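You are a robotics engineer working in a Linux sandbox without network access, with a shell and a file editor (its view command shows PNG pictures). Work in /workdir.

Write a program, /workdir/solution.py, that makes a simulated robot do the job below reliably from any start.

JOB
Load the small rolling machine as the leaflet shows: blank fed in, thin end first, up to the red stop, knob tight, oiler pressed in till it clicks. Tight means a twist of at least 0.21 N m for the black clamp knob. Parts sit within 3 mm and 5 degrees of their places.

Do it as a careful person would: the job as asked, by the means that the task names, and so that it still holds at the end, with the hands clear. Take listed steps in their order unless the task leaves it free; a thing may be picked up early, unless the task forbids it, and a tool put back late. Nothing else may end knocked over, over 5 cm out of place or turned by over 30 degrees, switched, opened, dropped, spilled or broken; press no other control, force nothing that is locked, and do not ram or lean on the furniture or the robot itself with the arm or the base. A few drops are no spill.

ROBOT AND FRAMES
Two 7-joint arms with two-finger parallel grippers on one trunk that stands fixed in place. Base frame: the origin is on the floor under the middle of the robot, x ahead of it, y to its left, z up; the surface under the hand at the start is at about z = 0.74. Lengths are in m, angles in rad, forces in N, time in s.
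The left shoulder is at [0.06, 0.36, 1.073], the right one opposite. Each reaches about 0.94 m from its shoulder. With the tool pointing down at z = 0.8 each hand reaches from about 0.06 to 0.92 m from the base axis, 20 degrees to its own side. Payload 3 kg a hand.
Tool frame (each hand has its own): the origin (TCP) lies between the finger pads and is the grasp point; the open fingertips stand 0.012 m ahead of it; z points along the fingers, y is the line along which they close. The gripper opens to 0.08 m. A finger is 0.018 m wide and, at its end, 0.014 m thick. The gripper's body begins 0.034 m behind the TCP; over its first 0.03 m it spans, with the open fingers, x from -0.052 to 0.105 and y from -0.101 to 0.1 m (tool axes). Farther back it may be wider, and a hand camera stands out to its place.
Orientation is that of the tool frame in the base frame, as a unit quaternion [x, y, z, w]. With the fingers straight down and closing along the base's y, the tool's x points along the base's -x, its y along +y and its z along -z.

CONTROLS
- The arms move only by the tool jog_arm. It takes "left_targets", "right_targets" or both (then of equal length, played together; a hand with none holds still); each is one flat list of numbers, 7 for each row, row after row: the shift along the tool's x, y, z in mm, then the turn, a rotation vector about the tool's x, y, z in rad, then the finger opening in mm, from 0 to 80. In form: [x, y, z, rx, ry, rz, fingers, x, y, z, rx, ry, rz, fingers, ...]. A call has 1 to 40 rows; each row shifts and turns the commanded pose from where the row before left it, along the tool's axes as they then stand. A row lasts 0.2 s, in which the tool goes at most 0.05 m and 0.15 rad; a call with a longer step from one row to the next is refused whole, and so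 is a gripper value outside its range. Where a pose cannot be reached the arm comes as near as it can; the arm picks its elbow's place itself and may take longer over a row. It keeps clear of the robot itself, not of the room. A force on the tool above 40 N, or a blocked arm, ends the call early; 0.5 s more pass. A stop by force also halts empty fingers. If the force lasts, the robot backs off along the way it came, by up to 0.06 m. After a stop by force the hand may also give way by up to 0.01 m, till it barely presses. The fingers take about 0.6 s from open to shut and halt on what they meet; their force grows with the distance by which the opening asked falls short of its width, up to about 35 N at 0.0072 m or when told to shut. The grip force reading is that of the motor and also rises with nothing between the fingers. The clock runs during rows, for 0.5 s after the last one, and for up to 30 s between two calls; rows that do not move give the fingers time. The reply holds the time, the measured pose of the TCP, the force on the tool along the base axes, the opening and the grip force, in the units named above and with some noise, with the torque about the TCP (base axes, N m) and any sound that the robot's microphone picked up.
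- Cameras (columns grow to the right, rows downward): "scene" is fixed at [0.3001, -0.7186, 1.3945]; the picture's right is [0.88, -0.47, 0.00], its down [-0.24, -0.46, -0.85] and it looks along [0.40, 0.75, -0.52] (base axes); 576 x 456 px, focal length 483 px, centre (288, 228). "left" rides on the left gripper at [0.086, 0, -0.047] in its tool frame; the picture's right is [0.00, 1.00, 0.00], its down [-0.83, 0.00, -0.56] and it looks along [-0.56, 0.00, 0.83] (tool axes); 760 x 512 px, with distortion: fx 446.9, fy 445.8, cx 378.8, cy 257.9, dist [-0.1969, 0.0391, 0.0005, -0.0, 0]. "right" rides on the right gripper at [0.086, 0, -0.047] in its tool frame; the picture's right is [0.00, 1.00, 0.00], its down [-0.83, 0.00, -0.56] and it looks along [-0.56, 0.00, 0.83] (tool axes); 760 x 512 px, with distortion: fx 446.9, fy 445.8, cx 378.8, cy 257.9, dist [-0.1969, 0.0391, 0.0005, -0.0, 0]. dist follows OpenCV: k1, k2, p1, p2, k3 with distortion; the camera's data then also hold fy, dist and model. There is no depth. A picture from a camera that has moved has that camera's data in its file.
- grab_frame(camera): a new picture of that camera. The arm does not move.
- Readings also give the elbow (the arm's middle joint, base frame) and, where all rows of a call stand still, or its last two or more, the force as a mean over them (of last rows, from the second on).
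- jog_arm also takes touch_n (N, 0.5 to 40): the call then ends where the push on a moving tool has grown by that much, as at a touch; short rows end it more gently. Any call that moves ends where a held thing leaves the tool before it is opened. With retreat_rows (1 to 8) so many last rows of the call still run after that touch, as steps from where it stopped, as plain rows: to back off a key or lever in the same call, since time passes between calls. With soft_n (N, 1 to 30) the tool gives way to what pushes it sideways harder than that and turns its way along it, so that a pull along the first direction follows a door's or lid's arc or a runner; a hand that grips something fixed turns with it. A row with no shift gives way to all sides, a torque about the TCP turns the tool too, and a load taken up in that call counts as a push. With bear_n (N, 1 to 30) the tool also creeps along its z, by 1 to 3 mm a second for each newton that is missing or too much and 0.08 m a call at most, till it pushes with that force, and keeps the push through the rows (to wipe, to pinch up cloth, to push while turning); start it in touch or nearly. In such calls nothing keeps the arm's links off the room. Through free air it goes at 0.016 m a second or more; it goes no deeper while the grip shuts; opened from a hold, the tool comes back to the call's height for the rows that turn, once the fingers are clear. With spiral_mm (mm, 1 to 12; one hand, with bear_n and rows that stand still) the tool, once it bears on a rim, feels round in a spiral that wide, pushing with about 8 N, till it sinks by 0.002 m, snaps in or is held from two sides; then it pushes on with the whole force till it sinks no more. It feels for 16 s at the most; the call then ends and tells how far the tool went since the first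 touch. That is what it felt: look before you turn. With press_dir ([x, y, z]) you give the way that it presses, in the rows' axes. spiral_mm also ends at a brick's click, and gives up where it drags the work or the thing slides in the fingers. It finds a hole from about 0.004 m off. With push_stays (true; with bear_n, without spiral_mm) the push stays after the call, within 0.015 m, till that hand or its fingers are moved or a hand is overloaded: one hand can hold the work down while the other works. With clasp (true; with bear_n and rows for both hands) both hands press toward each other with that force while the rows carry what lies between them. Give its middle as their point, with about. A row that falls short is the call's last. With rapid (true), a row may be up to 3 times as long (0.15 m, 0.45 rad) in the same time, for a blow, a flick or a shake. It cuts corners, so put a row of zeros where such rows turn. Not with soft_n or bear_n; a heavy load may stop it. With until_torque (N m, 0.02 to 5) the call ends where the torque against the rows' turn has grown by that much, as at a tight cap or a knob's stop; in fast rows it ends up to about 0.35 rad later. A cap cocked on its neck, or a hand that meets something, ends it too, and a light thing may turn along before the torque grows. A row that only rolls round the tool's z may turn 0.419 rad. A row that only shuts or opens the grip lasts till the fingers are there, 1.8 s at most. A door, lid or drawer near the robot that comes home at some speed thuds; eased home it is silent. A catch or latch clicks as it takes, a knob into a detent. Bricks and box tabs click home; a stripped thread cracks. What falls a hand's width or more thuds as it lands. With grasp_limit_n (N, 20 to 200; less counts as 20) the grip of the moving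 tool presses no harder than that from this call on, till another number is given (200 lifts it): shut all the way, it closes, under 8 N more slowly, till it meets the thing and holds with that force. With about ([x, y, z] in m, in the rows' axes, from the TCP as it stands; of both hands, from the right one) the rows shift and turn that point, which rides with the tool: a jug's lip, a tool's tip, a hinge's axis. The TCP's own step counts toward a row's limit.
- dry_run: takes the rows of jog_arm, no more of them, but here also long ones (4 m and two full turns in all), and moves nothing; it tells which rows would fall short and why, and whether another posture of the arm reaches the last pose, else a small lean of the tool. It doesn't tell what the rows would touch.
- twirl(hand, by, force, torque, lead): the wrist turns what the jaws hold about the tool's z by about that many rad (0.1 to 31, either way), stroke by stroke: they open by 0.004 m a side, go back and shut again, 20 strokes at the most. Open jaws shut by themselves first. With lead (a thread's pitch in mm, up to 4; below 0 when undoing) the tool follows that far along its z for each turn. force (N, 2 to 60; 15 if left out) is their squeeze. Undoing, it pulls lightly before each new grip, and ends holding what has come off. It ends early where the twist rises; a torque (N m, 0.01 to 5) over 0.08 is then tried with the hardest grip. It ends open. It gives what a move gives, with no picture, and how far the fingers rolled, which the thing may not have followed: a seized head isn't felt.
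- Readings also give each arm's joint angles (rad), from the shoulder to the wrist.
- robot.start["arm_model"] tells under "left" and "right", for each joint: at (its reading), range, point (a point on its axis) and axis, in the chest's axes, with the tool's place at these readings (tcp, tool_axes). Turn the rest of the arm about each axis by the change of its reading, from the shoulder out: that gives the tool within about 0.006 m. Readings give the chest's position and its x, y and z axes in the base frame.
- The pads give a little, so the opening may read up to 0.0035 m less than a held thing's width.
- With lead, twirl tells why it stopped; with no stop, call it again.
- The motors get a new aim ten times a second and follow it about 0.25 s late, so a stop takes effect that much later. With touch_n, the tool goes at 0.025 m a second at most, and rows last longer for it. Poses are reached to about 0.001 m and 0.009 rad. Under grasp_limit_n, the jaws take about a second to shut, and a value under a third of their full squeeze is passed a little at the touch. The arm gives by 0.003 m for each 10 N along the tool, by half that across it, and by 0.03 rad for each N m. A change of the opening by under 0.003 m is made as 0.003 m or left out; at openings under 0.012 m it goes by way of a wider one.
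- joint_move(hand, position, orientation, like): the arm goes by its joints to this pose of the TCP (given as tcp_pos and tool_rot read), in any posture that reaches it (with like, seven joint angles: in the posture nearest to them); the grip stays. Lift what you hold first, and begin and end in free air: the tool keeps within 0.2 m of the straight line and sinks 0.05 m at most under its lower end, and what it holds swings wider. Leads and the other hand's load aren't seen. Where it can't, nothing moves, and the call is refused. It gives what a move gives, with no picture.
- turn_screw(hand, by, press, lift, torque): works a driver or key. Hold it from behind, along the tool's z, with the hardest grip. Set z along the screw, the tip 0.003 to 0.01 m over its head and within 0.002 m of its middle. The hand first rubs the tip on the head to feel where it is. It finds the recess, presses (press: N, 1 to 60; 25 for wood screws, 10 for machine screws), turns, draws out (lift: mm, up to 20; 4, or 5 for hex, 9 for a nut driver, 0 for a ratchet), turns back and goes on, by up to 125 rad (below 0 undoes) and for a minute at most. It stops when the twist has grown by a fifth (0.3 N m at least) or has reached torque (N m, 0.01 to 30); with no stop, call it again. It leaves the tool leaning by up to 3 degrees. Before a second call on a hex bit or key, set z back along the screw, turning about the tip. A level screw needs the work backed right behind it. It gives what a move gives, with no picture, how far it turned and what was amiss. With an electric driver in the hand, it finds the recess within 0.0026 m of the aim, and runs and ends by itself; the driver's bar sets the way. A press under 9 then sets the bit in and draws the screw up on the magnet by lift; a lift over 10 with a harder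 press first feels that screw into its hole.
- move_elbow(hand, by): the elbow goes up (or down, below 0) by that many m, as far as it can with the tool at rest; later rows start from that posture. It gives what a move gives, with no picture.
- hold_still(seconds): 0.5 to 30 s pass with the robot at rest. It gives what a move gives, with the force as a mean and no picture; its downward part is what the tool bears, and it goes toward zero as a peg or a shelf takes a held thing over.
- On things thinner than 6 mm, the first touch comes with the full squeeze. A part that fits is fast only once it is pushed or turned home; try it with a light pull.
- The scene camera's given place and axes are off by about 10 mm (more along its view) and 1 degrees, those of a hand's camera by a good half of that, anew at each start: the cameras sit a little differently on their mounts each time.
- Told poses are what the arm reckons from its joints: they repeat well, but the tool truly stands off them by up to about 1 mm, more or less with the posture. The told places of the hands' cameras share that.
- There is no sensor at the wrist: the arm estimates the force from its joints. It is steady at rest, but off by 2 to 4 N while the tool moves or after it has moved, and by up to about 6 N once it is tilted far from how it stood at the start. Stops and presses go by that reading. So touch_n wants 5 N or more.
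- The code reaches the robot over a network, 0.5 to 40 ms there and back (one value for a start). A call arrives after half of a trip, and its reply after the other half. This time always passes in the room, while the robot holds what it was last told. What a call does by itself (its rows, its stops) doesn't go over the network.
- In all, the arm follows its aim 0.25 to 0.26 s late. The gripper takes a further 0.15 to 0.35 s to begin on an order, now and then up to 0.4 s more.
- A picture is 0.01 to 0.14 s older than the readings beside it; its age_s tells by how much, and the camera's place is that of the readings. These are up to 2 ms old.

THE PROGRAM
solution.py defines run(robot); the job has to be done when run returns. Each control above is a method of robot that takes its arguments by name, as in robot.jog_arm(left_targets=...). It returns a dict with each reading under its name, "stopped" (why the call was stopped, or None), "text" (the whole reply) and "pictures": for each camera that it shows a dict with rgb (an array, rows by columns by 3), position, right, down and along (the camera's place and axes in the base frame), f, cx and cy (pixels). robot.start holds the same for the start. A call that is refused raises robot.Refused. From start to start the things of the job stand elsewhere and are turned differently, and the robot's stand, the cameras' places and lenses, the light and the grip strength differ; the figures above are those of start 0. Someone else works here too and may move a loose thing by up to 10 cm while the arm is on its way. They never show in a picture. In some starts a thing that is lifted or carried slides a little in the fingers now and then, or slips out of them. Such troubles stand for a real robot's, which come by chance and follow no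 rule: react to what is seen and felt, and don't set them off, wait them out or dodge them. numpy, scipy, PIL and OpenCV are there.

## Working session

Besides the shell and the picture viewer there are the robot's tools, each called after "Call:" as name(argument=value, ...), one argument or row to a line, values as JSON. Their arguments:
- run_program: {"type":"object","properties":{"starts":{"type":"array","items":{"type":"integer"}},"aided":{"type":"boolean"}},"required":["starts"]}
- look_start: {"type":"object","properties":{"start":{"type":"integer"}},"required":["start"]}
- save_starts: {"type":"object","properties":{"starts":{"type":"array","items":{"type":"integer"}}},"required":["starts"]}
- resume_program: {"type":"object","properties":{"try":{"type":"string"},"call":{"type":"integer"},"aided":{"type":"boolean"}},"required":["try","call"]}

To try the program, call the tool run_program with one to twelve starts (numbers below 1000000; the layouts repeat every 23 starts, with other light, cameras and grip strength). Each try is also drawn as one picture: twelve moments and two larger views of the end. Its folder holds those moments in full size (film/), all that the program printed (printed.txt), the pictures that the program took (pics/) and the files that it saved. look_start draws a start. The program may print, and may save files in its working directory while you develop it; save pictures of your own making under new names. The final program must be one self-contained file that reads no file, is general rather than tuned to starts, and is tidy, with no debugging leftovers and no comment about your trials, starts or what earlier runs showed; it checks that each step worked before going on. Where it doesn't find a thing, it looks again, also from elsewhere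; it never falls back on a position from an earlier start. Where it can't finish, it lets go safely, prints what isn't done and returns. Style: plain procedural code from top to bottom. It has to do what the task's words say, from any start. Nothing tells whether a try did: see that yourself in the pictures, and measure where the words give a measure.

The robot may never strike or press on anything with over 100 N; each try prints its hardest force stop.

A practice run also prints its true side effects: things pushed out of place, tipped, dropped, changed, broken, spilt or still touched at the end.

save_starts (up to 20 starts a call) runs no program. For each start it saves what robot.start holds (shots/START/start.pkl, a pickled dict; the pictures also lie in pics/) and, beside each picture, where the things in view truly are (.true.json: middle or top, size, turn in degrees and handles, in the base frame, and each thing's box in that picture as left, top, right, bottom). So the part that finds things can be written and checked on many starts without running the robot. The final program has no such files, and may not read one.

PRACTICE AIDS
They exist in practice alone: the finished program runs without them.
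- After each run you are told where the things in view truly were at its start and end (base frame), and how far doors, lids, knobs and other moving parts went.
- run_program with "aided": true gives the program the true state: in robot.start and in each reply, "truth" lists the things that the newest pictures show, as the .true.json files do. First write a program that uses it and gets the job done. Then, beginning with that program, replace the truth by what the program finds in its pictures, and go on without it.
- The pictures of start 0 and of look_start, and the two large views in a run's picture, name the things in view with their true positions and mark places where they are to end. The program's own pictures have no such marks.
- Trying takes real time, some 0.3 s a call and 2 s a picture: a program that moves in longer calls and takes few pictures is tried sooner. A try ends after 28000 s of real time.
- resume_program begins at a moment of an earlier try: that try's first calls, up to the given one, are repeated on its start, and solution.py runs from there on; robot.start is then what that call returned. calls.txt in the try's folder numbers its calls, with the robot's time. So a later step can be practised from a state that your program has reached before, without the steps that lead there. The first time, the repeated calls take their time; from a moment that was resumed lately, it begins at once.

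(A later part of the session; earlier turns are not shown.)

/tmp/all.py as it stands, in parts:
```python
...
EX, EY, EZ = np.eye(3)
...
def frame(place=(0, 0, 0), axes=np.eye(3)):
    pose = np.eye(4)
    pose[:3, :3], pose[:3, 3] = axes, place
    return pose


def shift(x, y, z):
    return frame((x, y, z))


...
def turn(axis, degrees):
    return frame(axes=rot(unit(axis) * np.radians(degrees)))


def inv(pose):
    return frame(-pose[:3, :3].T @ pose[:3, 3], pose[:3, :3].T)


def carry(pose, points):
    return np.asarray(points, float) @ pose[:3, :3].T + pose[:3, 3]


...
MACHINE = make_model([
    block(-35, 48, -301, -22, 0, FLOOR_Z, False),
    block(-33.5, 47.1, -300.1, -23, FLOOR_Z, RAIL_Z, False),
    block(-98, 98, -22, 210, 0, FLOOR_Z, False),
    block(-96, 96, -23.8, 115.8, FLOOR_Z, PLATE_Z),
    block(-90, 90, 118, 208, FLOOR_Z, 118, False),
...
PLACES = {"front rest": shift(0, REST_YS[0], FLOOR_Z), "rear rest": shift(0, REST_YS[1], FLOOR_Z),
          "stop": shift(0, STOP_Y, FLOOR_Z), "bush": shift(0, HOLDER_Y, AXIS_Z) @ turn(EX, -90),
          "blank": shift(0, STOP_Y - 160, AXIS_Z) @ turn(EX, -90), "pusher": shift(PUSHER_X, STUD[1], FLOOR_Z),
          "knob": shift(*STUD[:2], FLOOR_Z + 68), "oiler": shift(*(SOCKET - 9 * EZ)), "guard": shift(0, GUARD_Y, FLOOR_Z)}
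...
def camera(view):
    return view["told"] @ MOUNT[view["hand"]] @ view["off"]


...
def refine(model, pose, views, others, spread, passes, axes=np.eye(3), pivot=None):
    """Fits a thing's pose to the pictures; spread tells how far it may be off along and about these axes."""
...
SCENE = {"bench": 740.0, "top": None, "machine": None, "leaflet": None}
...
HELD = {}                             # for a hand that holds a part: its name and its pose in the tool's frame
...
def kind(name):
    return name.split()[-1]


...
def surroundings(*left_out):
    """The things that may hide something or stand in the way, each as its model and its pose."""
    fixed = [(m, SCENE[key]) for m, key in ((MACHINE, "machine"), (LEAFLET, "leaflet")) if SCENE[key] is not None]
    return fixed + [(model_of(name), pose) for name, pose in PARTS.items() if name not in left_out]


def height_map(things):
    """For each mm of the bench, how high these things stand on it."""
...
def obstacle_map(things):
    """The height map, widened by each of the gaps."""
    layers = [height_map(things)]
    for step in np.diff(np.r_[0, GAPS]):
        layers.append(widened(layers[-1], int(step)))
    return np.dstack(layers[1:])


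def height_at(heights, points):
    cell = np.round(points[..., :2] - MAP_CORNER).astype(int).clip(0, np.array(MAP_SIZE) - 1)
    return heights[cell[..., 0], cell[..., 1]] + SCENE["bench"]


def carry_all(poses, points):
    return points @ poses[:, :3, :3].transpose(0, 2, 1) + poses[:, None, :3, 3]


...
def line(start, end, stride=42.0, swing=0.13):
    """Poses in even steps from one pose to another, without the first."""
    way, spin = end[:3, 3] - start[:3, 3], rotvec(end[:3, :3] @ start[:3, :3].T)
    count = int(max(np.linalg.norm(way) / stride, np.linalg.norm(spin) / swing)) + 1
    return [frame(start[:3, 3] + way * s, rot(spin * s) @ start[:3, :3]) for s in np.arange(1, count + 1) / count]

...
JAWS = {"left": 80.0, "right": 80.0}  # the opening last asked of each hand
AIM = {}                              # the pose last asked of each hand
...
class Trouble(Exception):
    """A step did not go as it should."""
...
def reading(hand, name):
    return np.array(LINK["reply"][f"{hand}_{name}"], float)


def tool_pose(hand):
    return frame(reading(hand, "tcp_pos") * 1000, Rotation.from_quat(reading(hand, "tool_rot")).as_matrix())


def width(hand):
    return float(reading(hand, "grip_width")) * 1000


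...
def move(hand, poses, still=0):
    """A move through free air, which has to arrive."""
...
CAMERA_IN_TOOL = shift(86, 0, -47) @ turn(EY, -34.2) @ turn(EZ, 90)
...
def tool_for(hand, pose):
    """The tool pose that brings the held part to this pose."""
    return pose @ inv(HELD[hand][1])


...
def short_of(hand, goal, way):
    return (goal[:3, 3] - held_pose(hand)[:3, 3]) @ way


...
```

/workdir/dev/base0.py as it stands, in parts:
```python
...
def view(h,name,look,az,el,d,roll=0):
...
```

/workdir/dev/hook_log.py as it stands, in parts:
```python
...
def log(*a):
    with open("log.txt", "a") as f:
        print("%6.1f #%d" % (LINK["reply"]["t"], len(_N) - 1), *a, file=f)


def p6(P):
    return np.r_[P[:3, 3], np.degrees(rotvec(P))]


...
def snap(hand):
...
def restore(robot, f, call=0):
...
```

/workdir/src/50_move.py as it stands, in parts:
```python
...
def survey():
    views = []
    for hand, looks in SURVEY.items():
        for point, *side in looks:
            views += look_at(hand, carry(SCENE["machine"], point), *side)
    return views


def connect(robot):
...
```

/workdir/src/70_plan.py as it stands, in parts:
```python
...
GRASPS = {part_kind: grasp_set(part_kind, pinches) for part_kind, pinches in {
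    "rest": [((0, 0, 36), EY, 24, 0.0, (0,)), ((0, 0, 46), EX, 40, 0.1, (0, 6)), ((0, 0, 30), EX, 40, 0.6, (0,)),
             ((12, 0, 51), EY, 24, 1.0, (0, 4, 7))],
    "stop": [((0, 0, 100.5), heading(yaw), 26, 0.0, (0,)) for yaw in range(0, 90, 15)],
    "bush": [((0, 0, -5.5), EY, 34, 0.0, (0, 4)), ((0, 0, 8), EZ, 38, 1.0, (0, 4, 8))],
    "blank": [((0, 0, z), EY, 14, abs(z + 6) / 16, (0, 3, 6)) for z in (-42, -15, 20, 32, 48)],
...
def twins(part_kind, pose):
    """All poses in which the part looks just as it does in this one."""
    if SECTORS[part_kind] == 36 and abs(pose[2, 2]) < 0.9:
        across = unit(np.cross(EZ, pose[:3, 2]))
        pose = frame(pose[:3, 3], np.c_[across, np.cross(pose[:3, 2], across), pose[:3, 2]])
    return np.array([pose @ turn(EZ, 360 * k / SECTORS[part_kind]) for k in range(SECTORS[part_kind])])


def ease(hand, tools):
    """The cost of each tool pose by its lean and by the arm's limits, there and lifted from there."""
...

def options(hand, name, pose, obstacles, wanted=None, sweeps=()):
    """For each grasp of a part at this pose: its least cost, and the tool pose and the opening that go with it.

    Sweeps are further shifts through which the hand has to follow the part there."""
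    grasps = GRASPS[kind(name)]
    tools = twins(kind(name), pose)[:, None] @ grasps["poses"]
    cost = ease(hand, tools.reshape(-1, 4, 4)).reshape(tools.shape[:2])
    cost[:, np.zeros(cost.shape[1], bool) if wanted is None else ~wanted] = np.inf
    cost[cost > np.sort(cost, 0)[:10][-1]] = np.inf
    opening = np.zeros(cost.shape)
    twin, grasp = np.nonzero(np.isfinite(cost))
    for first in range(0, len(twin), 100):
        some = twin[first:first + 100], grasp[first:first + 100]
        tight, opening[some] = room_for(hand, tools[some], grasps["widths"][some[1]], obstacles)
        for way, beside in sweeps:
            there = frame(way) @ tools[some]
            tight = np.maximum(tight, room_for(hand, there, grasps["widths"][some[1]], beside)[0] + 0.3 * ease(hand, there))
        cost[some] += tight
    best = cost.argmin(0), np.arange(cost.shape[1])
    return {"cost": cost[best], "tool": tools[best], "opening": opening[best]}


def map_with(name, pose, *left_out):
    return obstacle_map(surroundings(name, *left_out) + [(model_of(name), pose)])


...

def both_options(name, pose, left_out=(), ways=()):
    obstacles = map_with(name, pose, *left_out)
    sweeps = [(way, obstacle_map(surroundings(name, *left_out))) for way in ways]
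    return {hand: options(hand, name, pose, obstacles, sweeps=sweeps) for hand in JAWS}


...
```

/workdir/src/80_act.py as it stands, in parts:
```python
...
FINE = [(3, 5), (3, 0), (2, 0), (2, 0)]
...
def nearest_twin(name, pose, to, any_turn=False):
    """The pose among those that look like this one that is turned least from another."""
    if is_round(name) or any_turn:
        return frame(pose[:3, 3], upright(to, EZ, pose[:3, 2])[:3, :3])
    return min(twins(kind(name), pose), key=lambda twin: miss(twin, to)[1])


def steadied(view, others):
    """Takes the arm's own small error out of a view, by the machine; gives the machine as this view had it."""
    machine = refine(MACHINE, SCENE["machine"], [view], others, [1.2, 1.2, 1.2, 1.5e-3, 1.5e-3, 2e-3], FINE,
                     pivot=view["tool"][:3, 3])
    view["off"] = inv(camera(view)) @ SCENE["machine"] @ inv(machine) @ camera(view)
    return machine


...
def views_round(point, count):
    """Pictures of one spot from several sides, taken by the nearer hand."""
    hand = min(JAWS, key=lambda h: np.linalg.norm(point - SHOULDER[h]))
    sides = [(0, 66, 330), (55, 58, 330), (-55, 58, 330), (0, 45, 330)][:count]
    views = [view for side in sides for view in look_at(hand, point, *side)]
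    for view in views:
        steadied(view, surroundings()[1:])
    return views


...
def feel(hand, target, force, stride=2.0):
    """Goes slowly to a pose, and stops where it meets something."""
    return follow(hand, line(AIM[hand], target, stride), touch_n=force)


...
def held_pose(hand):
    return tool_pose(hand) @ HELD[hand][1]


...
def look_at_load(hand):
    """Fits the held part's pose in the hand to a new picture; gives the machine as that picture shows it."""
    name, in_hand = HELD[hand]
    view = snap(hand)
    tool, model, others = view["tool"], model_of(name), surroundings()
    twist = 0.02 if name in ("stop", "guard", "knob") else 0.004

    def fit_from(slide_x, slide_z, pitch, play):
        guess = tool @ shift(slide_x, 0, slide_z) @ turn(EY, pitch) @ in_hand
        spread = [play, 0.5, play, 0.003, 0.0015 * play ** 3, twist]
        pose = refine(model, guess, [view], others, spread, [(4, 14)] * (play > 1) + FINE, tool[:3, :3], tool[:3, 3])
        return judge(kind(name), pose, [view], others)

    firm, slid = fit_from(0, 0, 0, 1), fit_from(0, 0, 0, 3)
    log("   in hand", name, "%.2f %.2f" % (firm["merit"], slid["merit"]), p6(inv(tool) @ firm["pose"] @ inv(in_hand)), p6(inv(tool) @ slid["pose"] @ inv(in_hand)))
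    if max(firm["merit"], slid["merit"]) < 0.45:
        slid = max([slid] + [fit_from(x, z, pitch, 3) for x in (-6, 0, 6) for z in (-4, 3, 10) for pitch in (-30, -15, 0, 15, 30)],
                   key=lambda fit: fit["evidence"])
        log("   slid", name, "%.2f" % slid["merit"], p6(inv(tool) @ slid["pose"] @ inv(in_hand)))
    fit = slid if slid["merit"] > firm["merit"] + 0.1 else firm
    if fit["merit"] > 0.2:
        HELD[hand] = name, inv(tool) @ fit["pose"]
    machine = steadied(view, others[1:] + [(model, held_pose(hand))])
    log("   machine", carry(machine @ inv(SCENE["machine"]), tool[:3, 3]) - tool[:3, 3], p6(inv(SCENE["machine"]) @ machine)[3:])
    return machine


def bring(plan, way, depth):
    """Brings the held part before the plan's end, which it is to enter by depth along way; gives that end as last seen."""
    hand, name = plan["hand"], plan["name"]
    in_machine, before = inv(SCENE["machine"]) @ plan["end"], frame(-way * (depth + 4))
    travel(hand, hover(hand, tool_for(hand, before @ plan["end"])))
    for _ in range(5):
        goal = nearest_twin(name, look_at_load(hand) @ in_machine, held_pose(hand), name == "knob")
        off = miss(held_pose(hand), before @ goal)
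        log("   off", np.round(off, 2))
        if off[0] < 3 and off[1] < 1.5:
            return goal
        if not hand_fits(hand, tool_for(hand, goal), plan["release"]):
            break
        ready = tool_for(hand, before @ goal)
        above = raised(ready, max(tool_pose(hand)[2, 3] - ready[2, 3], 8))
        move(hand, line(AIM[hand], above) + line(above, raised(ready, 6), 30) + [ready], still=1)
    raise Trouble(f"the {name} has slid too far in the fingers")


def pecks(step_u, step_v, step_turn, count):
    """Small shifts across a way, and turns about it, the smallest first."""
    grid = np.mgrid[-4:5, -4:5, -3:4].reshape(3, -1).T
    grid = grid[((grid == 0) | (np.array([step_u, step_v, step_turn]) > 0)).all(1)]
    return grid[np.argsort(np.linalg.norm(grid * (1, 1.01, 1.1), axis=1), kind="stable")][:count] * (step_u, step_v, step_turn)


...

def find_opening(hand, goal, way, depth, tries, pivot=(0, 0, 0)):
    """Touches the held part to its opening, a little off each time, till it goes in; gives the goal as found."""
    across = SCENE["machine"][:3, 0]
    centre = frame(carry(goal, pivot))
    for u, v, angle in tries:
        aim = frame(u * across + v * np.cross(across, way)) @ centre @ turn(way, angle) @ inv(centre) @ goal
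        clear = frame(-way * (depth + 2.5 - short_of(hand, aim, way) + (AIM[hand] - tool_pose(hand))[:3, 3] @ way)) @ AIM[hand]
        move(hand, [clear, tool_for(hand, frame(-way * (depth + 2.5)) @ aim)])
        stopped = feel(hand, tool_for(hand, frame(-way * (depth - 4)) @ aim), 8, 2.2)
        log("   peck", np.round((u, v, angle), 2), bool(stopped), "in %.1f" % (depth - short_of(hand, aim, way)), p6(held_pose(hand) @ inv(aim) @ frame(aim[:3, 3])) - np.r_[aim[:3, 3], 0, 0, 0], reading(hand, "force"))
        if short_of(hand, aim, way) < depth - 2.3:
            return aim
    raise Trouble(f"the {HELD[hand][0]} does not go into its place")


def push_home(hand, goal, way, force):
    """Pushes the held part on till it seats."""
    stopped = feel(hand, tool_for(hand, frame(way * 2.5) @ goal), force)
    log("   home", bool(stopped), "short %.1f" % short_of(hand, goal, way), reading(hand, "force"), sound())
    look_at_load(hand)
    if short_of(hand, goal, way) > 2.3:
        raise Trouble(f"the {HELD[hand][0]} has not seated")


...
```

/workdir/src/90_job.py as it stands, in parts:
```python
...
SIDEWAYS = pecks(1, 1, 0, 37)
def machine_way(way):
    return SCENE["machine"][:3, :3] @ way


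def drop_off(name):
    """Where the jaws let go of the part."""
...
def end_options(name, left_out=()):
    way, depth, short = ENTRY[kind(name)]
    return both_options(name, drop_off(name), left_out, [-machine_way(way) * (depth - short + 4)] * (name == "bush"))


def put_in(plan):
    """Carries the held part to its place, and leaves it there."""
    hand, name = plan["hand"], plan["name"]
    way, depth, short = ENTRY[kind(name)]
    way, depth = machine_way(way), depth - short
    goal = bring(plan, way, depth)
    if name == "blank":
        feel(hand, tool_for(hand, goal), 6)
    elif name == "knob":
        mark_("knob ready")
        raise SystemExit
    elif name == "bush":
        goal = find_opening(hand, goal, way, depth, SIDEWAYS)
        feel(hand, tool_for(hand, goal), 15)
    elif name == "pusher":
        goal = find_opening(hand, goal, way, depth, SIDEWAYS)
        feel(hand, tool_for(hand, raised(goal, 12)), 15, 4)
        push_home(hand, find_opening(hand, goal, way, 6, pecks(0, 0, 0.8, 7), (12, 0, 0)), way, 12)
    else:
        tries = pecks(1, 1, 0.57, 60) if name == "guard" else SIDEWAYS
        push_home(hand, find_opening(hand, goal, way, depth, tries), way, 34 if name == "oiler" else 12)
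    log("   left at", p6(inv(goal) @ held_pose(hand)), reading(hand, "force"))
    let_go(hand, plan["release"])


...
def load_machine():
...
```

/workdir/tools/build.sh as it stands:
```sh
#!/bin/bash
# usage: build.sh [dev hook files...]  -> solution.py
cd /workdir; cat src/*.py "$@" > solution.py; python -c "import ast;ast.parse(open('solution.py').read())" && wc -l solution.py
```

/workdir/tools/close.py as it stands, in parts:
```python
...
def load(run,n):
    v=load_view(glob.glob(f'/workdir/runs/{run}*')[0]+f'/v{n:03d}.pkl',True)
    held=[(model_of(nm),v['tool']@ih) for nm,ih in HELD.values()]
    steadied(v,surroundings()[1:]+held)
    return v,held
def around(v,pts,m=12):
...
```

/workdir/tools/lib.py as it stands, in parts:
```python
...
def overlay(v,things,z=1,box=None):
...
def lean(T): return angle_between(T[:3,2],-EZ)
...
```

View /tmp/o.png

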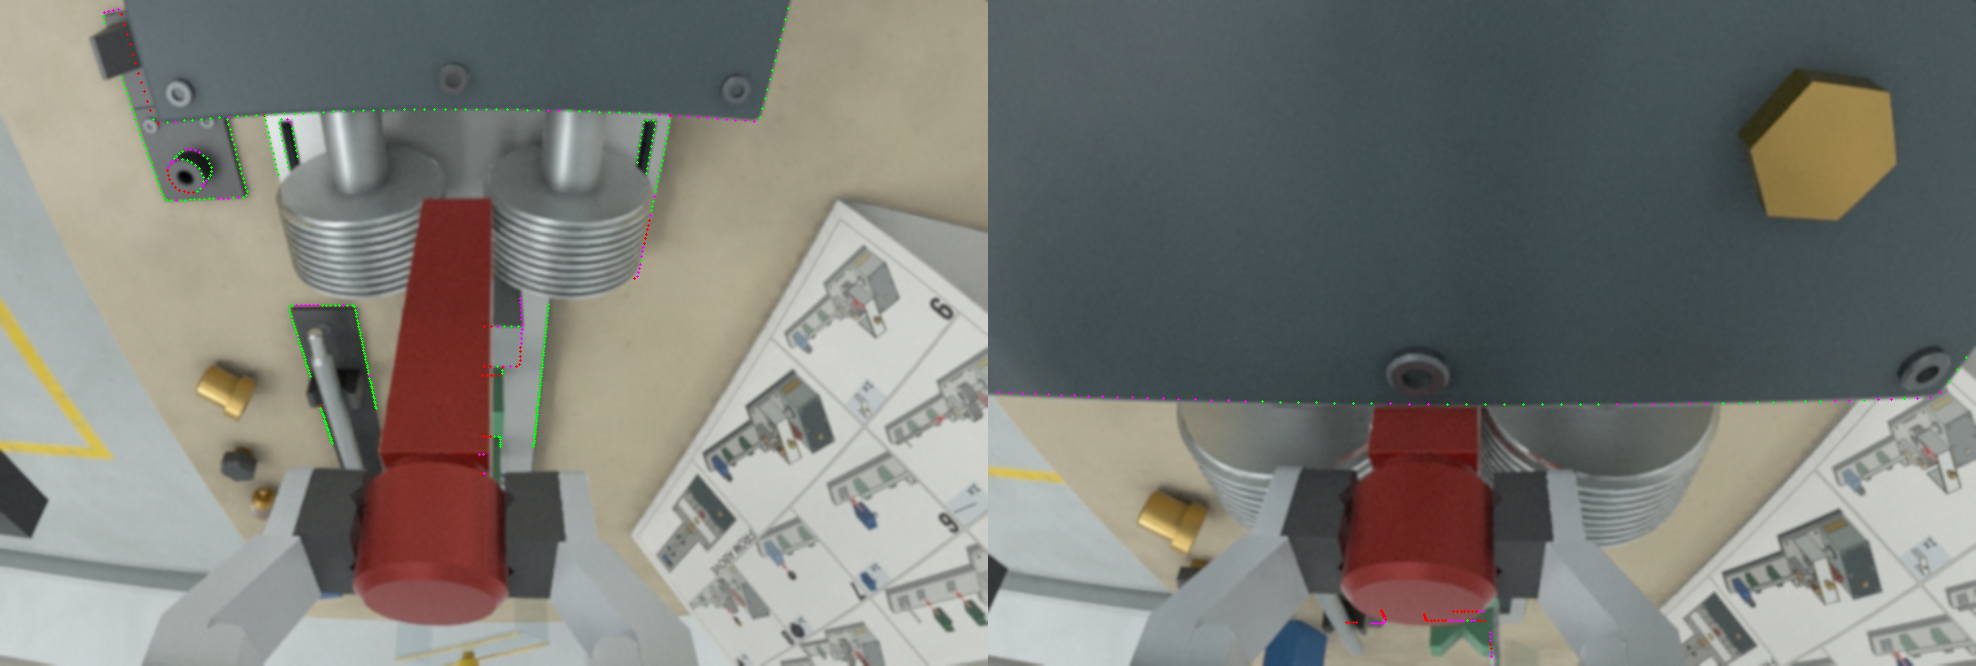

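```bash
cd /workdir && python3 - <<'E'
p='src/70_plan.py';s=open(p).read()
s=s.replace('''def options(hand, name, pose, obstacles, wanted=None, sweeps=()):
    """For each grasp of a part at this pose: its least cost, and the tool pose and the opening that go with it.

    Sweeps are further shifts through which the hand has to follow the part there."""
    grasps = GRASPS[kind(name)]
    tools = twins(kind(name), pose)[:, None] @ grasps["poses"]
    cost = ease(hand, tools.reshape(-1, 4, 4)).reshape(tools.shape[:2])
    cost[:, np.zeros(cost.shape[1], bool) if wanted is None else ~wanted] = np.inf
''','''def out_of_sight(tools, point, heights):
    """For each tool pose, whether something stands between its camera and this point."""
    eyes = carry_all(tools, CAMERA_IN_TOOL[None, :3, 3])
    sight = eyes + (point - eyes) * np.linspace(0, 0.85, 16)[:, None]
    return (height_at(heights, sight) > sight[..., 2]).any(1)


def options(hand, name, pose, obstacles, sweeps=(), watched=None):
    """For each grasp of a part at this pose: its least cost, and the tool pose and the opening that go with it.

    Sweeps are further shifts through which the hand has to follow the part; watched is what its camera should see."""
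    grasps = GRASPS[kind(name)]
    tools = twins(kind(name), pose)[:, None] @ grasps["poses"]
    cost = ease(hand, tools.reshape(-1, 4, 4))
    if watched is not None:
        cost += 2 * out_of_sight(tools.reshape(-1, 4, 4), *watched)
    cost = cost.reshape(tools.shape[:2])
''')
s=s.replace('''def both_options(name, pose, left_out=(), ways=()):
    obstacles = map_with(name, pose, *left_out)
    sweeps = [(way, obstacle_map(surroundings(name, *left_out))) for way in ways]
    return {hand: options(hand, name, pose, obstacles, sweeps=sweeps) for hand in JAWS}
''','''def both_options(name, pose, left_out=(), ways=(), watch=None):
    obstacles = map_with(name, pose, *left_out)
    sweeps = [(way, obstacle_map(surroundings(name, *left_out))) for way in ways]
    watched = None if watch is None else (watch, height_map(surroundings(name, *left_out)))
    return {hand: options(hand, name, pose, obstacles, sweeps, watched) for hand in JAWS}
''')
open(p,'w').write(s)

p='src/90_job.py';s=open(p).read()
s=s.replace('''    return both_options(name, drop_off(name), left_out, [-machine_way(way) * (depth - short + 4)] * (name == "bush"))
''','''    before = -machine_way(way) * (depth - short + 4)
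    return both_options(name, drop_off(name), left_out, [before] * (name == "bush"), drop_off(name)[:3, 3] + before)
''')
s=s.replace('''    view = snap(hand)
    machine = steadied(view, surroundings()[1:])
''','''    machine = steadied([snap(hand)])
''')
open(p,'w').write(s)

p='src/80_act.py';s=open(p).read()
s=s.replace('''def steadied(view, others):
    """Takes the arm's own small error out of a view, by the machine; gives the machine as this view had it."""
    machine = refine(MACHINE, SCENE["machine"], [view], others, [1.2, 1.2, 1.2, 1.5e-3, 1.5e-3, 2e-3], FINE,
                     pivot=view["tool"][:3, 3])
    view["off"] = inv(camera(view)) @ SCENE["machine"] @ inv(machine) @ camera(view)
    return machine
''','''def steadied(views):
    """The machine as these views have it, which were taken near one another and share the arm's small error."""
    return refine(MACHINE, SCENE["machine"], views, surroundings()[1:], [1, 1, 1, 6e-4, 6e-4, 1.5e-3], FINE,
                  pivot=views[-1]["tool"][:3, 3])
''')
s=s.replace('''        steadied(view, surroundings()[1:])
''','''        view["off"] = inv(camera(view)) @ SCENE["machine"] @ inv(steadied([view])) @ camera(view)
''')
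s=s.replace('''"""Fits the held part's pose in the hand to a new picture; gives the machine as that picture shows it."""''','''"""Fits the held part's pose in the hand to a new picture; gives that view, in which the part hides things."""''')
s=s.replace('''    machine = steadied(view, others[1:] + [(model, held_pose(hand))])
    log("   machine", carry(machine @ inv(SCENE["machine"]), tool[:3, 3]) - tool[:3, 3], p6(inv(SCENE["machine"]) @ machine)[3:])
    return machine
''','''    return {**view, "fingers": view["fingers"] + [({**model, "slack": -1.0}, held_pose(hand))]}
''')
s=s.replace('''    for _ in range(5):
        goal = nearest_twin(name, look_at_load(hand) @ in_machine, held_pose(hand), name == "knob")
''','''    views = []
    for _ in range(5):
        views.append(look_at_load(hand))
        machine = steadied(views[:2])
        log("   machine", carry(machine @ inv(SCENE["machine"]), plan["end"][:3, 3]) - plan["end"][:3, 3], p6(inv(SCENE["machine"]) @ machine)[3:])
        goal = nearest_twin(name, machine @ in_machine, held_pose(hand), name == "knob")
''')
s=s.replace("(depth - 4)) @ aim), 8, 2.2)","(depth - 4)) @ aim), 6, 2.2)")
open(p,'w').write(s)
p='tools/close.py';s=open(p).read()
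s=s.replace('''    steadied(v,surroundings()[1:]+held)
''','''    SCENE['machine']=steadied([{**v,'fingers':v['fingers']+held}])
''')
open(p,'w').write(s)
E
grep -n "wanted\|steadied" src/*.py; tools/build.sh dev/hook_log.py
```

```text
src/80_act.py:32:def steadied(views):
src/80_act.py:61:        view["off"] = inv(camera(view)) @ SCENE["machine"] @ inv(steadied([view])) @ camera(view)
src/80_act.py:211:        machine = steadied(views[:2])
src/90_job.py:115:    machine = steadied([snap(hand)])
1809 solution.py
```

Call:
run_program(
  starts=[6],
)

```text
start 6: the program ran to its end; ended at 212 s after 110 calls; force stops 0; side effects: none; picture: runs/015_start6/film.png
truly, at the start (base frame, m): green vee rest middle [0.573, -0.009, 0.769], turned 11.0 degrees; green vee rest middle [0.534, 0.13, 0.769], turned -75.0 degrees; red depth stop middle [0.571, 0.181, 0.796], turned -93.0 degrees; bronze guide bush middle [0.597, -0.141, 0.756], turned -30.0 degrees; short steel blank middle [0.685, -0.22, 0.766], turned -90.0 degrees; blue pusher block middle [0.611, -0.401, 0.774], turned 21.0 degrees; clear die guard middle [0.775, -0.489, 0.803], turned -51.0 degrees; black clamp knob middle [0.574, -0.246, 0.752], turned 99.0 degrees; brass drip oiler middle [0.576, -0.314, 0.752], turned 73.0 degrees
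truly, at the end (base frame, m): green vee rest middle [0.785, -0.102, 0.785], turned 90.0 degrees; green vee rest middle [0.785, -0.198, 0.785], turned -90.0 degrees; red depth stop middle [0.785, 0.088, 0.812], turned -89.0 degrees; bronze guide bush middle [0.785, -0.064, 0.781], turned 90.0 degrees; short steel blank middle [0.685, -0.22, 0.766], turned -90.0 degrees; blue pusher block middle [0.611, -0.401, 0.774], turned 21.0 degrees; clear die guard middle [0.775, -0.489, 0.803], turned -51.0 degrees; black clamp knob middle [0.574, -0.246, 0.752], turned 99.0 degrees; brass drip oiler middle [0.576, -0.314, 0.752], turned 73.0 degrees; leaflet middle [1.072, -0.199, 0.873], turned -97.0 degrees
bush: the bush is no longer where it was
bush: no grasp brings the bush to its place
bush: no grasp brings the bush to its place
bush: no grasp brings the bush to its place
bush: no grasp brings the bush to its place
bush: no grasp brings the bush to its place
```

```bash
cd /workdir && tools/lg 015 "= front rest" 200
```

```text
 40.0 #22 ===== front rest call 22
 40.0 #22 plan front rest right direct 2.9 detour inf
 78.2 #25 again front rest 0.68 [573.23 -8.46 740.4 0.04 0. 101.52] [1.21 0.23]
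 78.2 #25 review bush 0.67 [1.1 0.3]
 79.7 #27 again front rest 0.57 [573.32 -8.48 740.24 0.02 0. 101.38] [0.18 0.14]
 82.5 #30 down None [0.08 0.31 0.02 0.1 0.08 0.2] [0.4 -1.2 -0.2]
 84.4 #31 grip 39.699999999999996 40 39.4 [0.3 -1.2 -0.1]
 90.2 #34 in hand front rest 0.50 0.70 [0.54 -0.64 -0.8 -0.01 -0.02 0.04] [1.58 -0.54 -1.65 0.01 -1.67 0.02]
 90.2 #34 machine [0.82 -1.19 0.9] [-0. 0. -0.06]
 90.2 #34 off [114.7 1.87]
 92.4 #36 in hand front rest 0.60 0.66 [-0.2 0.01 0.28 -0.03 0.02 -0.] [-0.63 0.01 0.56 -0.02 0.76 0.02]
 92.4 #36 machine [0.84 -1.14 0.76] [0.01 0.01 -0.05]
 92.4 #36 off [0.59 0.23]
 94.7 #38 peck [0 0 0] False in 3.7 [-0.29 0.79 2.3 0.08 0.08 -0.2] [0.5 0.3 -0.4]
 95.8 #39 home False short 0.9 [-0.5 0. 5.] None
 95.8 #40 in hand front rest 0.56 0.58 [-0.27 0.2 -0.1 0.03 0. -0.01] [-0.57 0.14 0.61 -0.03 1.47 0.04]
 95.8 #40 left at [-0.04 -1.04 1.04 -0.08 -0.05 -0.2] [-0.5 0. 5.]
 99.9 #43 ===== finish front rest call 43
 99.9 #43 ===== rear rest call 43
 99.9 #43 plan rear rest right direct 3.6 detour inf
 103.8 #45 again rear rest 0.74 [534.76 129.38 740.51 0.04 0.01 14.91] [1.79 0.52]
 103.8 #45 review stop 0.81 [2.1 0.8]
 105.3 #47 again rear rest 0.62 [534.8 129.22 740.38 0.04 0. 15.08] [0.21 0.17]
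 108.0 #50 down None [-0.21 -0.24 -0.29 -0.1 -0.12 0.32] [-0.3 1.1 -0.4]
 109.5 #51 grip 39.699999999999996 40 39.0 [-0.4 1.2 -0.4]
 115.2 #54 in hand rear rest 0.56 0.63 [-0.68 -0.52 -0.58 -0.04 -0.01 0.08] [-0.22 -0.49 -1.08 -0.03 -1.15 0.]
 115.2 #54 machine [0.63 -0.92 0.96] [-0.01 0.01 -0.06]
 115.2 #54 off [113.48 0.32]
 117.3 #56 in hand rear rest 0.61 0.67 [0.1 -0.12 0.01 -0.02 -0.02 0.05] [0.57 -0.11 -0.25 -0.03 -0.96 0.03]
 117.3 #56 machine [0.58 -1.04 0.88] [0. 0.02 -0.07]
 117.3 #56 off [0.55 0.35]
 119.6 #58 peck [0 0 0] False in 4.3 [0.03 0.6 1.72 0.22 -0.2 -0.23] [2.3 0.9 -1.]
 120.8 #59 home False short 0.2 [-0.6 -0.4 5.7] None
 120.8 #60 in hand rear rest 0.64 0.64 [0.29 0.45 0.25 -0.04 0. 0.02] [0.26 0.45 0.29 -0.03 0.22 0.]
 120.8 #60 left at [0.55 -0.18 -0.08 -0.13 -0.09 -0.3] [-0.6 -0.4 5.7]
 124.9 #63 ===== finish rear rest call 63
 124.9 #63 ===== stop call 63
 124.9 #63 plan stop left direct 4.9 detour inf
 133.8 #66 again stop 0.53 [569.38 181.26 740.25 0.05 0.03 84.77] [1.05 0.7]
 137.1 #69 down None [0.07 0.03 0.54 0.04 -0.17 -0.1] [1.4 -2.1 -1.8]
 138.6 #70 grip 25.4 26 39.0 [1.5 -2.2 -1.5]
 143.4 #73 in hand stop 0.69 0.69 [-1.85 -0.23 1.48 0.16 -0.04 0.03] [-1.59 -0.11 1.25 0.02 -0.38 -0.63]
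 143.4 #73 machine [-2.35 0.62 0.45] [-0.03 0.03 0.01]
 143.4 #73 off [105.94 0.22]
 145.6 #75 in hand stop 0.47 0.55 [-0.03 0.01 0.3 0.01 -0.01 -0.06] [0.16 0.07 -0.07 0.01 -1.18 -0.28]
 145.6 #75 machine [-2.32 0.57 -0.1] [-0.03 0.03 -0.02]
 145.6 #75 off [0.83 0.15]
 147.9 #77 peck [0 0 0] False in 2.4 [0.45 -1.66 9.64 -0.38 -0.05 -0.21] [1.5 -3.5 3.8]
 149.6 #78 home False short -1.0 [1.9 -2.9 2.8] None
 149.6 #79 in hand stop 0.26 0.33 [0.15 0.29 -0.37 0.01 -0. -0.11] [1.18 0.36 -1.24 0.02 -0.95 -0.22]
 149.6 #79 slid stop 0.32 [2.85 0.54 -2.17 0.03 -0.33 -0.01]
 149.6 #79 left at [0.94 -1.2 -0.62 -0.46 -0.1 -0.1] [1.9 -2.9 2.8]
 154.5 #82 ===== finish stop call 82
 154.5 #82 ===== bush call 82
 154.5 #82 plan bush right direct 4.4 detour inf
 170.9 #85 again bush 0.70 [604.5 -145.58 757.02 56.98 -99.09 -84.63] [0.92 0.2]
 170.9 #85 review knob 0.47 [1.3 2.]
 172.5 #87 again bush 0.73 [604.41 -145.45 757.4 57.01 -99.07 -84.6] [0.42 0.04]
 175.6 #90 down None [0.74 -0.03 0.05 0.08 -0.09 -0.] [0.3 -0.8 0.9]
 177.6 #91 grip 33.2 34 38.7 [0.4 -0.6 0.9]
 183.0 #94 in hand bush 0.68 0.71 [-0.9 -0.4 0.7 0. -0. 0.] [-1.16 -0.42 0.91 0. -0.33 -0.01]
 183.0 #94 machine [0.98 -0.63 0.58] [-0. -0.01 -0.03]
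 183.0 #94 off [85.7 0.41]
 185.0 #96 in hand bush 0.62 0.68 [-0.04 0.05 -0.13 -0. -0. -0.01] [0.33 0.06 -0.37 -0. -1.89 -0.01]
 185.0 #96 machine [0.98 -0.74 0.62] [-0.01 -0.03 -0.07]
 185.0 #96 off [0.55 0.3]
 187.2 #98 peck [0 0 0] False in 3.5 [0.71 -14.46 -0.09 0.13 0. -0.27] [-0.9 -1.2 -0.5]
 188.9 #99 left at [0.19 -0.35 -13.55 0.1 -0.21 0.05] [-1.6 0.2 0.5]
 192.7 #102 plan bush right direct 5.3 detour inf
 200.5 #104 again bush 0.01 [786.65 -40.22 810.19 -71.43 67.61 71.61] [2.58 3.26]
 200.5 #104 TROUBLE the bush is no longer where it was
 200.5 #104 ===== bush call 104
 212.2 #110 review blank 0.81 [0.1 0.]
 212.2 #110 find bush 0.75 245 [784.8 -63.37 773.42 0. 0. -179.16]
 212.2 #110 plan bush left direct inf detour inf
 212.2 #110 TROUBLE no grasp brings the bush to its place
 212.2 #110 ===== bush call 110
 212.2 #110 plan bush left direct inf detour inf
 212.2 #110 TROUBLE no grasp brings the bush to its place
 212.2 #110 ===== bush call 110
 212.2 #110 plan bush left direct inf detour inf
 212.2 #110 TROUBLE no grasp brings the bush to its place
 212.2 #110 ===== bush call 110
 212.2 #110 plan bush left direct inf detour inf
 212.2 #110 TROUBLE no grasp brings the bush to its place
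 212.2 #110 ===== bush call 110
 212.2 #110 plan bush left direct inf detour inf
 212.2 #110 TROUBLE no grasp brings the bush to its place
```

```bash
cd /workdir && grep -n "#9[6-9]\|#10[0-2]" runs/015*/log.txt | cut -c1-400; sed -n 96,104p runs/015*/calls.txt | cut -c1-300; ls runs/015*/*.pkl | grep v0 | tail -12
```

```text
103: 185.0 #96    [view 29 right]
104: 185.0 #96    in hand bush 0.62 0.68 [-0.04  0.05 -0.13 -0.   -0.   -0.01] [ 0.33  0.06 -0.37 -0.   -1.89 -0.01]
105: 185.0 #96    machine [ 0.98 -0.74  0.62] [-0.01 -0.03 -0.07]
106: 185.0 #96    off [0.55 0.3 ]
107: 187.2 #98    peck [0 0 0] False in 3.5 [  0.71 -14.46  -0.09   0.13   0.    -0.27] [-0.9 -1.2 -0.5]
108: 188.9 #99       ~ jog_arm stopped in row 6 (right hand): TOUCH []
109: 188.9 #99    left at [  0.19  -0.35 -13.55   0.1   -0.21   0.05] [-1.6  0.2  0.5]
110: 192.7 #102    plan bush right direct 5.3 detour inf
96 185.0 s grab_frame
97 186.1 s jog_arm
98 187.2 s jog_arm
99 188.9 s jog_arm
100 189.7 s jog_arm
101 190.8 s jog_arm
102 192.7 s jog_arm
103 200.5 s jog_arm
104 200.5 s grab_frame
runs/015_start6/v022.pkl
runs/015_start6/v023.pkl
runs/015_start6/v024.pkl
runs/015_start6/v025.pkl
runs/015_start6/v026.pkl
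runs/015_start6/v027.pkl
runs/015_start6/v028.pkl
runs/015_start6/v029.pkl
runs/015_start6/v030.pkl
runs/015_start6/v031.pkl
runs/015_start6/v032.pkl
runs/015_start6/v033.pkl
```

```bash
cd /workdir && cat > /tmp/a.py <<'E'
exec(open('/workdir/tools/close.py').read())
ims=[]
for n in (29,30):
    v,held=load('015',n)
    print(p6(inv(SCENE['machine'])@v['tool']),lean(v['tool']),(inv(SCENE['machine'])@v['tool'])[:3,:3])
    ims.append(overlay(v,surroundings()[:1]+held))
cv2.imwrite('/tmp/o.png',np.hstack(ims))
E
python3 /tmp/a.py; ls runs/015*/film
```

```text
[   0.08  -59.11   73.65 -115.98  116.43   20.53] 20.204375901019507 [[-0.   -1.    0.  ]
 [-0.94  0.    0.35]
 [-0.35 -0.   -0.94]]
[   0.52  -49.25  153.25 -115.88  116.5    20.67] 20.28367156219302 [[-0.   -1.    0.  ]
 [-0.94  0.01  0.35]
 [-0.35 -0.   -0.94]]
00_0s.png
01_12s.png
02_25s.png
03_74s.png
04_87s.png
05_98s.png
06_110s.png
07_125s.png
08_141s.png
09_175s.png
10_200s.png
11_212s.png
```

View /tmp/o.png

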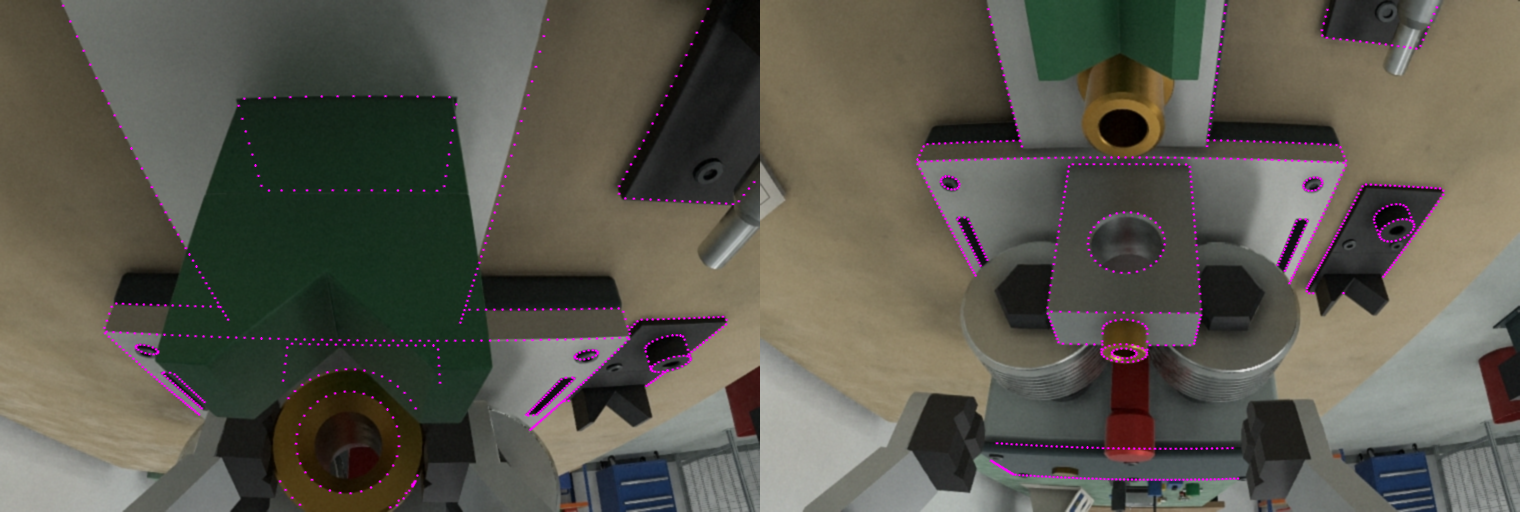

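```bash
cd /workdir && cat > dev/hook_b.py <<'E'


def run(robot):
    restore(robot, glob_("015", "v029.pkl"), 96)
    hand = "right"
    views = [look_at_load(hand)]
    machine = SCENE["machine"] @ shift(0.98, -0.7, 0.6)
    way = machine_way(EY)
    goal = nearest_twin("bush", machine @ PLACES["bush"], held_pose(hand))
    for d in list(range(-2, 12)) + [14, 17]:
        move(hand, [tool_for(hand, frame(-way * (27 - d)) @ goal)], still=3)
        log(d, "in %.2f" % (27 - short_of(hand, goal, way)), held_pose(hand)[:3, 3] - goal[:3, 3], reading(hand, "force"), reading(hand, "torque"), width(hand))
        if np.linalg.norm(reading(hand, "force")) > 25: break
    look_at_load(hand)
E
cat >> dev/hook_log.py <<'E'


def glob_(run, f):
    import glob
    return glob.glob("/workdir/runs/%s_*/%s" % (run, f))[0]
E
tools/build.sh dev/hook_log.py dev/hook_b.py
```

```text
1828 solution.py
```

Call:
resume_program(
  try="runs/015_start6",
  call=96,
)

```text
start 6: the program ran to its end; ended at 206 s after 18 calls; force stops 0; side effects: guide bush is still touched; picture: runs/016_start6/film.png
truly, at the start (base frame, m): green vee rest middle [0.573, -0.009, 0.769], turned 11.0 degrees; green vee rest middle [0.534, 0.13, 0.769], turned -75.0 degrees; red depth stop middle [0.571, 0.181, 0.796], turned -93.0 degrees; bronze guide bush middle [0.597, -0.141, 0.756], turned -30.0 degrees; short steel blank middle [0.685, -0.22, 0.766], turned -90.0 degrees; blue pusher block middle [0.611, -0.401, 0.774], turned 21.0 degrees; clear die guard middle [0.775, -0.489, 0.803], turned -51.0 degrees; black clamp knob middle [0.574, -0.246, 0.752], turned 99.0 degrees; brass drip oiler middle [0.576, -0.314, 0.752], turned 73.0 degrees
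truly, at the end (base frame, m): green vee rest middle [0.785, -0.102, 0.785], turned 90.0 degrees; green vee rest middle [0.785, -0.198, 0.785], turned -90.0 degrees; red depth stop middle [0.785, 0.088, 0.812], turned -89.0 degrees; bronze guide bush middle [0.785, -0.023, 0.811], turned -90.0 degrees; short steel blank middle [0.685, -0.22, 0.766], turned -90.0 degrees; blue pusher block middle [0.611, -0.401, 0.774], turned 21.0 degrees; clear die guard middle [0.775, -0.489, 0.803], turned -51.0 degrees; black clamp knob middle [0.574, -0.246, 0.752], turned 99.0 degrees; brass drip oiler middle [0.576, -0.314, 0.752], turned 73.0 degrees; leaflet middle [1.072, -0.199, 0.873], turned -97.0 degrees
```

```bash
cd /workdir && tools/lg 016 "" 200
```

```text
 185.0 #97 in hand bush 0.64 0.70 [-0.17 0.21 0.15 -0. -0. -0.01] [0.21 0.23 -0.1 -0. -1.77 -0.01]
 186.5 #98 -2 in -2.28 [0.47 -29.28 -0.49] [0.2 -1.2 -1.3] [0.14 0.01 -0.01] 33.2
 187.8 #99 -1 in -1.28 [0.27 -28.28 0.11] [-0.2 -0.3 -1.4] [0.04 -0.06 -0.06] 33.2
 189.1 #100 0 in -0.08 [0.27 -27.08 -0.39] [-1.4 -1.1 -1.3] [0.12 -0.18 -0.11] 33.2
 190.4 #101 1 in 0.72 [-0.03 -26.28 0.01] [-1.4 -0.1 -1.6] [0.03 -0.15 -0.15] 33.2
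 191.8 #102 2 in 1.92 [0.87 -25.08 -0.49] [-1. -1.4 -2.2] [0.11 -0.15 -0.15] 33.2
 193.1 #103 3 in 3.02 [0.57 -23.98 0.11] [-1.4 -0.8 -1.1] [0.08 -0.16 -0.23] 33.2
 194.4 #104 4 in 4.12 [0.37 -22.88 0.21] [-1.1 -0.4 -1.3] [0.03 -0.09 -0.14] 33.2
 195.7 #105 5 in 4.22 [0.27 -22.78 0.01] [-2.1 -2.5 -0.8] [0.04 -0.1 -0.15] 33.2
 197.0 #106 6 in 5.92 [0.07 -21.08 0.11] [0.5 -0.4 -2.6] [0.05 0.04 -0.09] 33.2
 198.4 #107 7 in 7.22 [-0.13 -19.78 -0.19] [1.1 0.1 -2.8] [0.1 0.1 -0.05] 33.2
 199.7 #108 8 in 7.42 [0.13 -19.58 0.01] [-2.4 -1.3 -3.4] [0.11 0.03 -0.03] 33.2
 201.0 #109 9 in 8.12 [-0.13 -18.88 0.61] [-0.5 -1. -3.5] [0.12 0. -0.14] 33.2
 202.3 #110 10 in 9.82 [-0.03 -17.18 -0.29] [0.9 0. -3.1] [0.08 0.1 -0.14] 33.2
 203.6 #111 11 in 10.72 [-0.13 -16.28 0.51] [0.5 -0.2 -2.9] [0.09 0.02 -0.15] 33.2
 204.9 #112 14 in 13.82 [0.25 -13.18 0.11] [-0.8 -1.7 -2.2] [0.12 0.02 -0.08] 33.2
 206.3 #113 17 in 16.82 [-0.03 -10.18 0.61] [0.9 0.9 -2.7] [-0.09 0.05 -0.12] 33.2
 206.3 #114 in hand bush 0.58 0.59 [0.23 -0.32 0.04 -0. -0. -0.01] [0.38 -0.32 -0.04 -0. -0.45 -0.01]
```

```bash
cd /workdir && python3 - <<'E'
p='src/80_act.py';s=open(p).read()
a=s.index('def find_opening');b=s.index('def push_home')
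s=s[:a]+'''def find_opening(hand, goal, way, depth, sure, tries, pivot=(0, 0, 0)):
    """Touches the held part to its opening, a little off each time, till it goes in by sure; gives the goal as found."""
    across = SCENE["machine"][:3, 0]
    centre = frame(carry(goal, pivot))
    for number, (u, v, angle) in enumerate(tries):
        aim = frame(u * across + v * np.cross(across, way)) @ centre @ turn(way, angle) @ inv(centre) @ goal
        clear = frame(-way * (depth + 2.5 - short_of(hand, aim, way) + (AIM[hand] - tool_pose(hand))[:3, 3] @ way)) @ AIM[hand]
        if number % 5 == 4:
            move(hand, line(AIM[hand], clear), still=1)
            look_at_load(hand)
        move(hand, [clear] + line(clear, tool_for(hand, frame(-way * (depth + 2.5)) @ aim)))
        stopped = feel(hand, tool_for(hand, frame(-way * (depth - sure - 2)) @ aim), 6, 2.2)
        log("   peck", np.round((u, v, angle), 2), bool(stopped), "in %.1f" % (depth - short_of(hand, aim, way)), p6(held_pose(hand) @ inv(aim) @ frame(aim[:3, 3])) - np.r_[aim[:3, 3], 0, 0, 0], reading(hand, "force"))
        if short_of(hand, aim, way) < depth - sure:
            return aim
    raise Trouble(f"the {HELD[hand][0]} does not go into its place")


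'''+s[b:]
open(p,'w').write(s)
p='src/90_job.py';s=open(p).read()
s=s.replace('''        goal = find_opening(hand, goal, way, depth, SIDEWAYS)
        feel(hand, tool_for(hand, goal), 15)
''','''        goal = find_opening(hand, goal, way, depth, 8, SIDEWAYS)
        feel(hand, tool_for(hand, goal), 15)
''')
s=s.replace("goal = find_opening(hand, goal, way, depth, SIDEWAYS)","goal = find_opening(hand, goal, way, depth, 8, SIDEWAYS)")
s=s.replace("way, 6, pecks(0, 0, 0.8, 7)","way, 6, 3.5, pecks(0, 0, 0.8, 7)")
s=s.replace("find_opening(hand, goal, way, depth, tries)","find_opening(hand, goal, way, depth, 3.5 if depth < 10 else 6, tries)")
open(p,'w').write(s)
p='src/70_plan.py';s=open(p).read()
s=s.replace('''((0, 0, 8), EZ, 38, 1.0, (0, 4, 8))],''','''((0, 0, 17), EY, 26, 0.5, (0, 6)), ((0, 0, 8), EZ, 38, 1.0, (0, 4, 8))],''')
open(p,'w').write(s)
E
cat > dev/hook_r.py <<'E'


def run(robot):
    run_, call = open("/workdir/dev/resume.txt").read().split()
    restore(robot, glob_(run_, "s%03d.pkl" % int(call)), int(call))
    load_machine()
E
echo "015 82" > dev/resume.txt; tools/build.sh dev/hook_log.py dev/hook_r.py
```

```text
1823 solution.py
```

Call:
resume_program(
  try="runs/015_start6",
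  call=82,
)

```text
start 6: the program ran to its end; ended at 339 s after 102 calls; force stops 0; side effects: clamp knob is still touched; picture: runs/017_start6/film.png
truly, at the start (base frame, m): green vee rest middle [0.573, -0.009, 0.769], turned 11.0 degrees; green vee rest middle [0.534, 0.13, 0.769], turned -75.0 degrees; red depth stop middle [0.571, 0.181, 0.796], turned -93.0 degrees; bronze guide bush middle [0.597, -0.141, 0.756], turned -30.0 degrees; short steel blank middle [0.685, -0.22, 0.766], turned -90.0 degrees; blue pusher block middle [0.611, -0.401, 0.774], turned 21.0 degrees; clear die guard middle [0.775, -0.489, 0.803], turned -51.0 degrees; black clamp knob middle [0.574, -0.246, 0.752], turned 99.0 degrees; brass drip oiler middle [0.576, -0.314, 0.752], turned 73.0 degrees
truly, at the end (base frame, m): green vee rest middle [0.785, -0.101, 0.785], turned 90.0 degrees; green vee rest middle [0.785, -0.197, 0.785], turned -90.0 degrees; red depth stop middle [0.785, 0.088, 0.812], turned -89.0 degrees; bronze guide bush middle [0.785, -0.013, 0.81], turned -90.0 degrees; short steel blank middle [0.785, -0.072, 0.81], turned -90.0 degrees; blue pusher block middle [0.796, -0.249, 0.79], turned -90.0 degrees; clear die guard middle [0.775, -0.489, 0.803], turned -51.0 degrees; black clamp knob middle [0.81, -0.255, 0.846], turned 91.0 degrees; brass drip oiler middle [0.576, -0.314, 0.752], turned 73.0 degrees; leaflet middle [1.072, -0.199, 0.873], turned -97.0 degrees
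blank: the blank is no longer where it was
```

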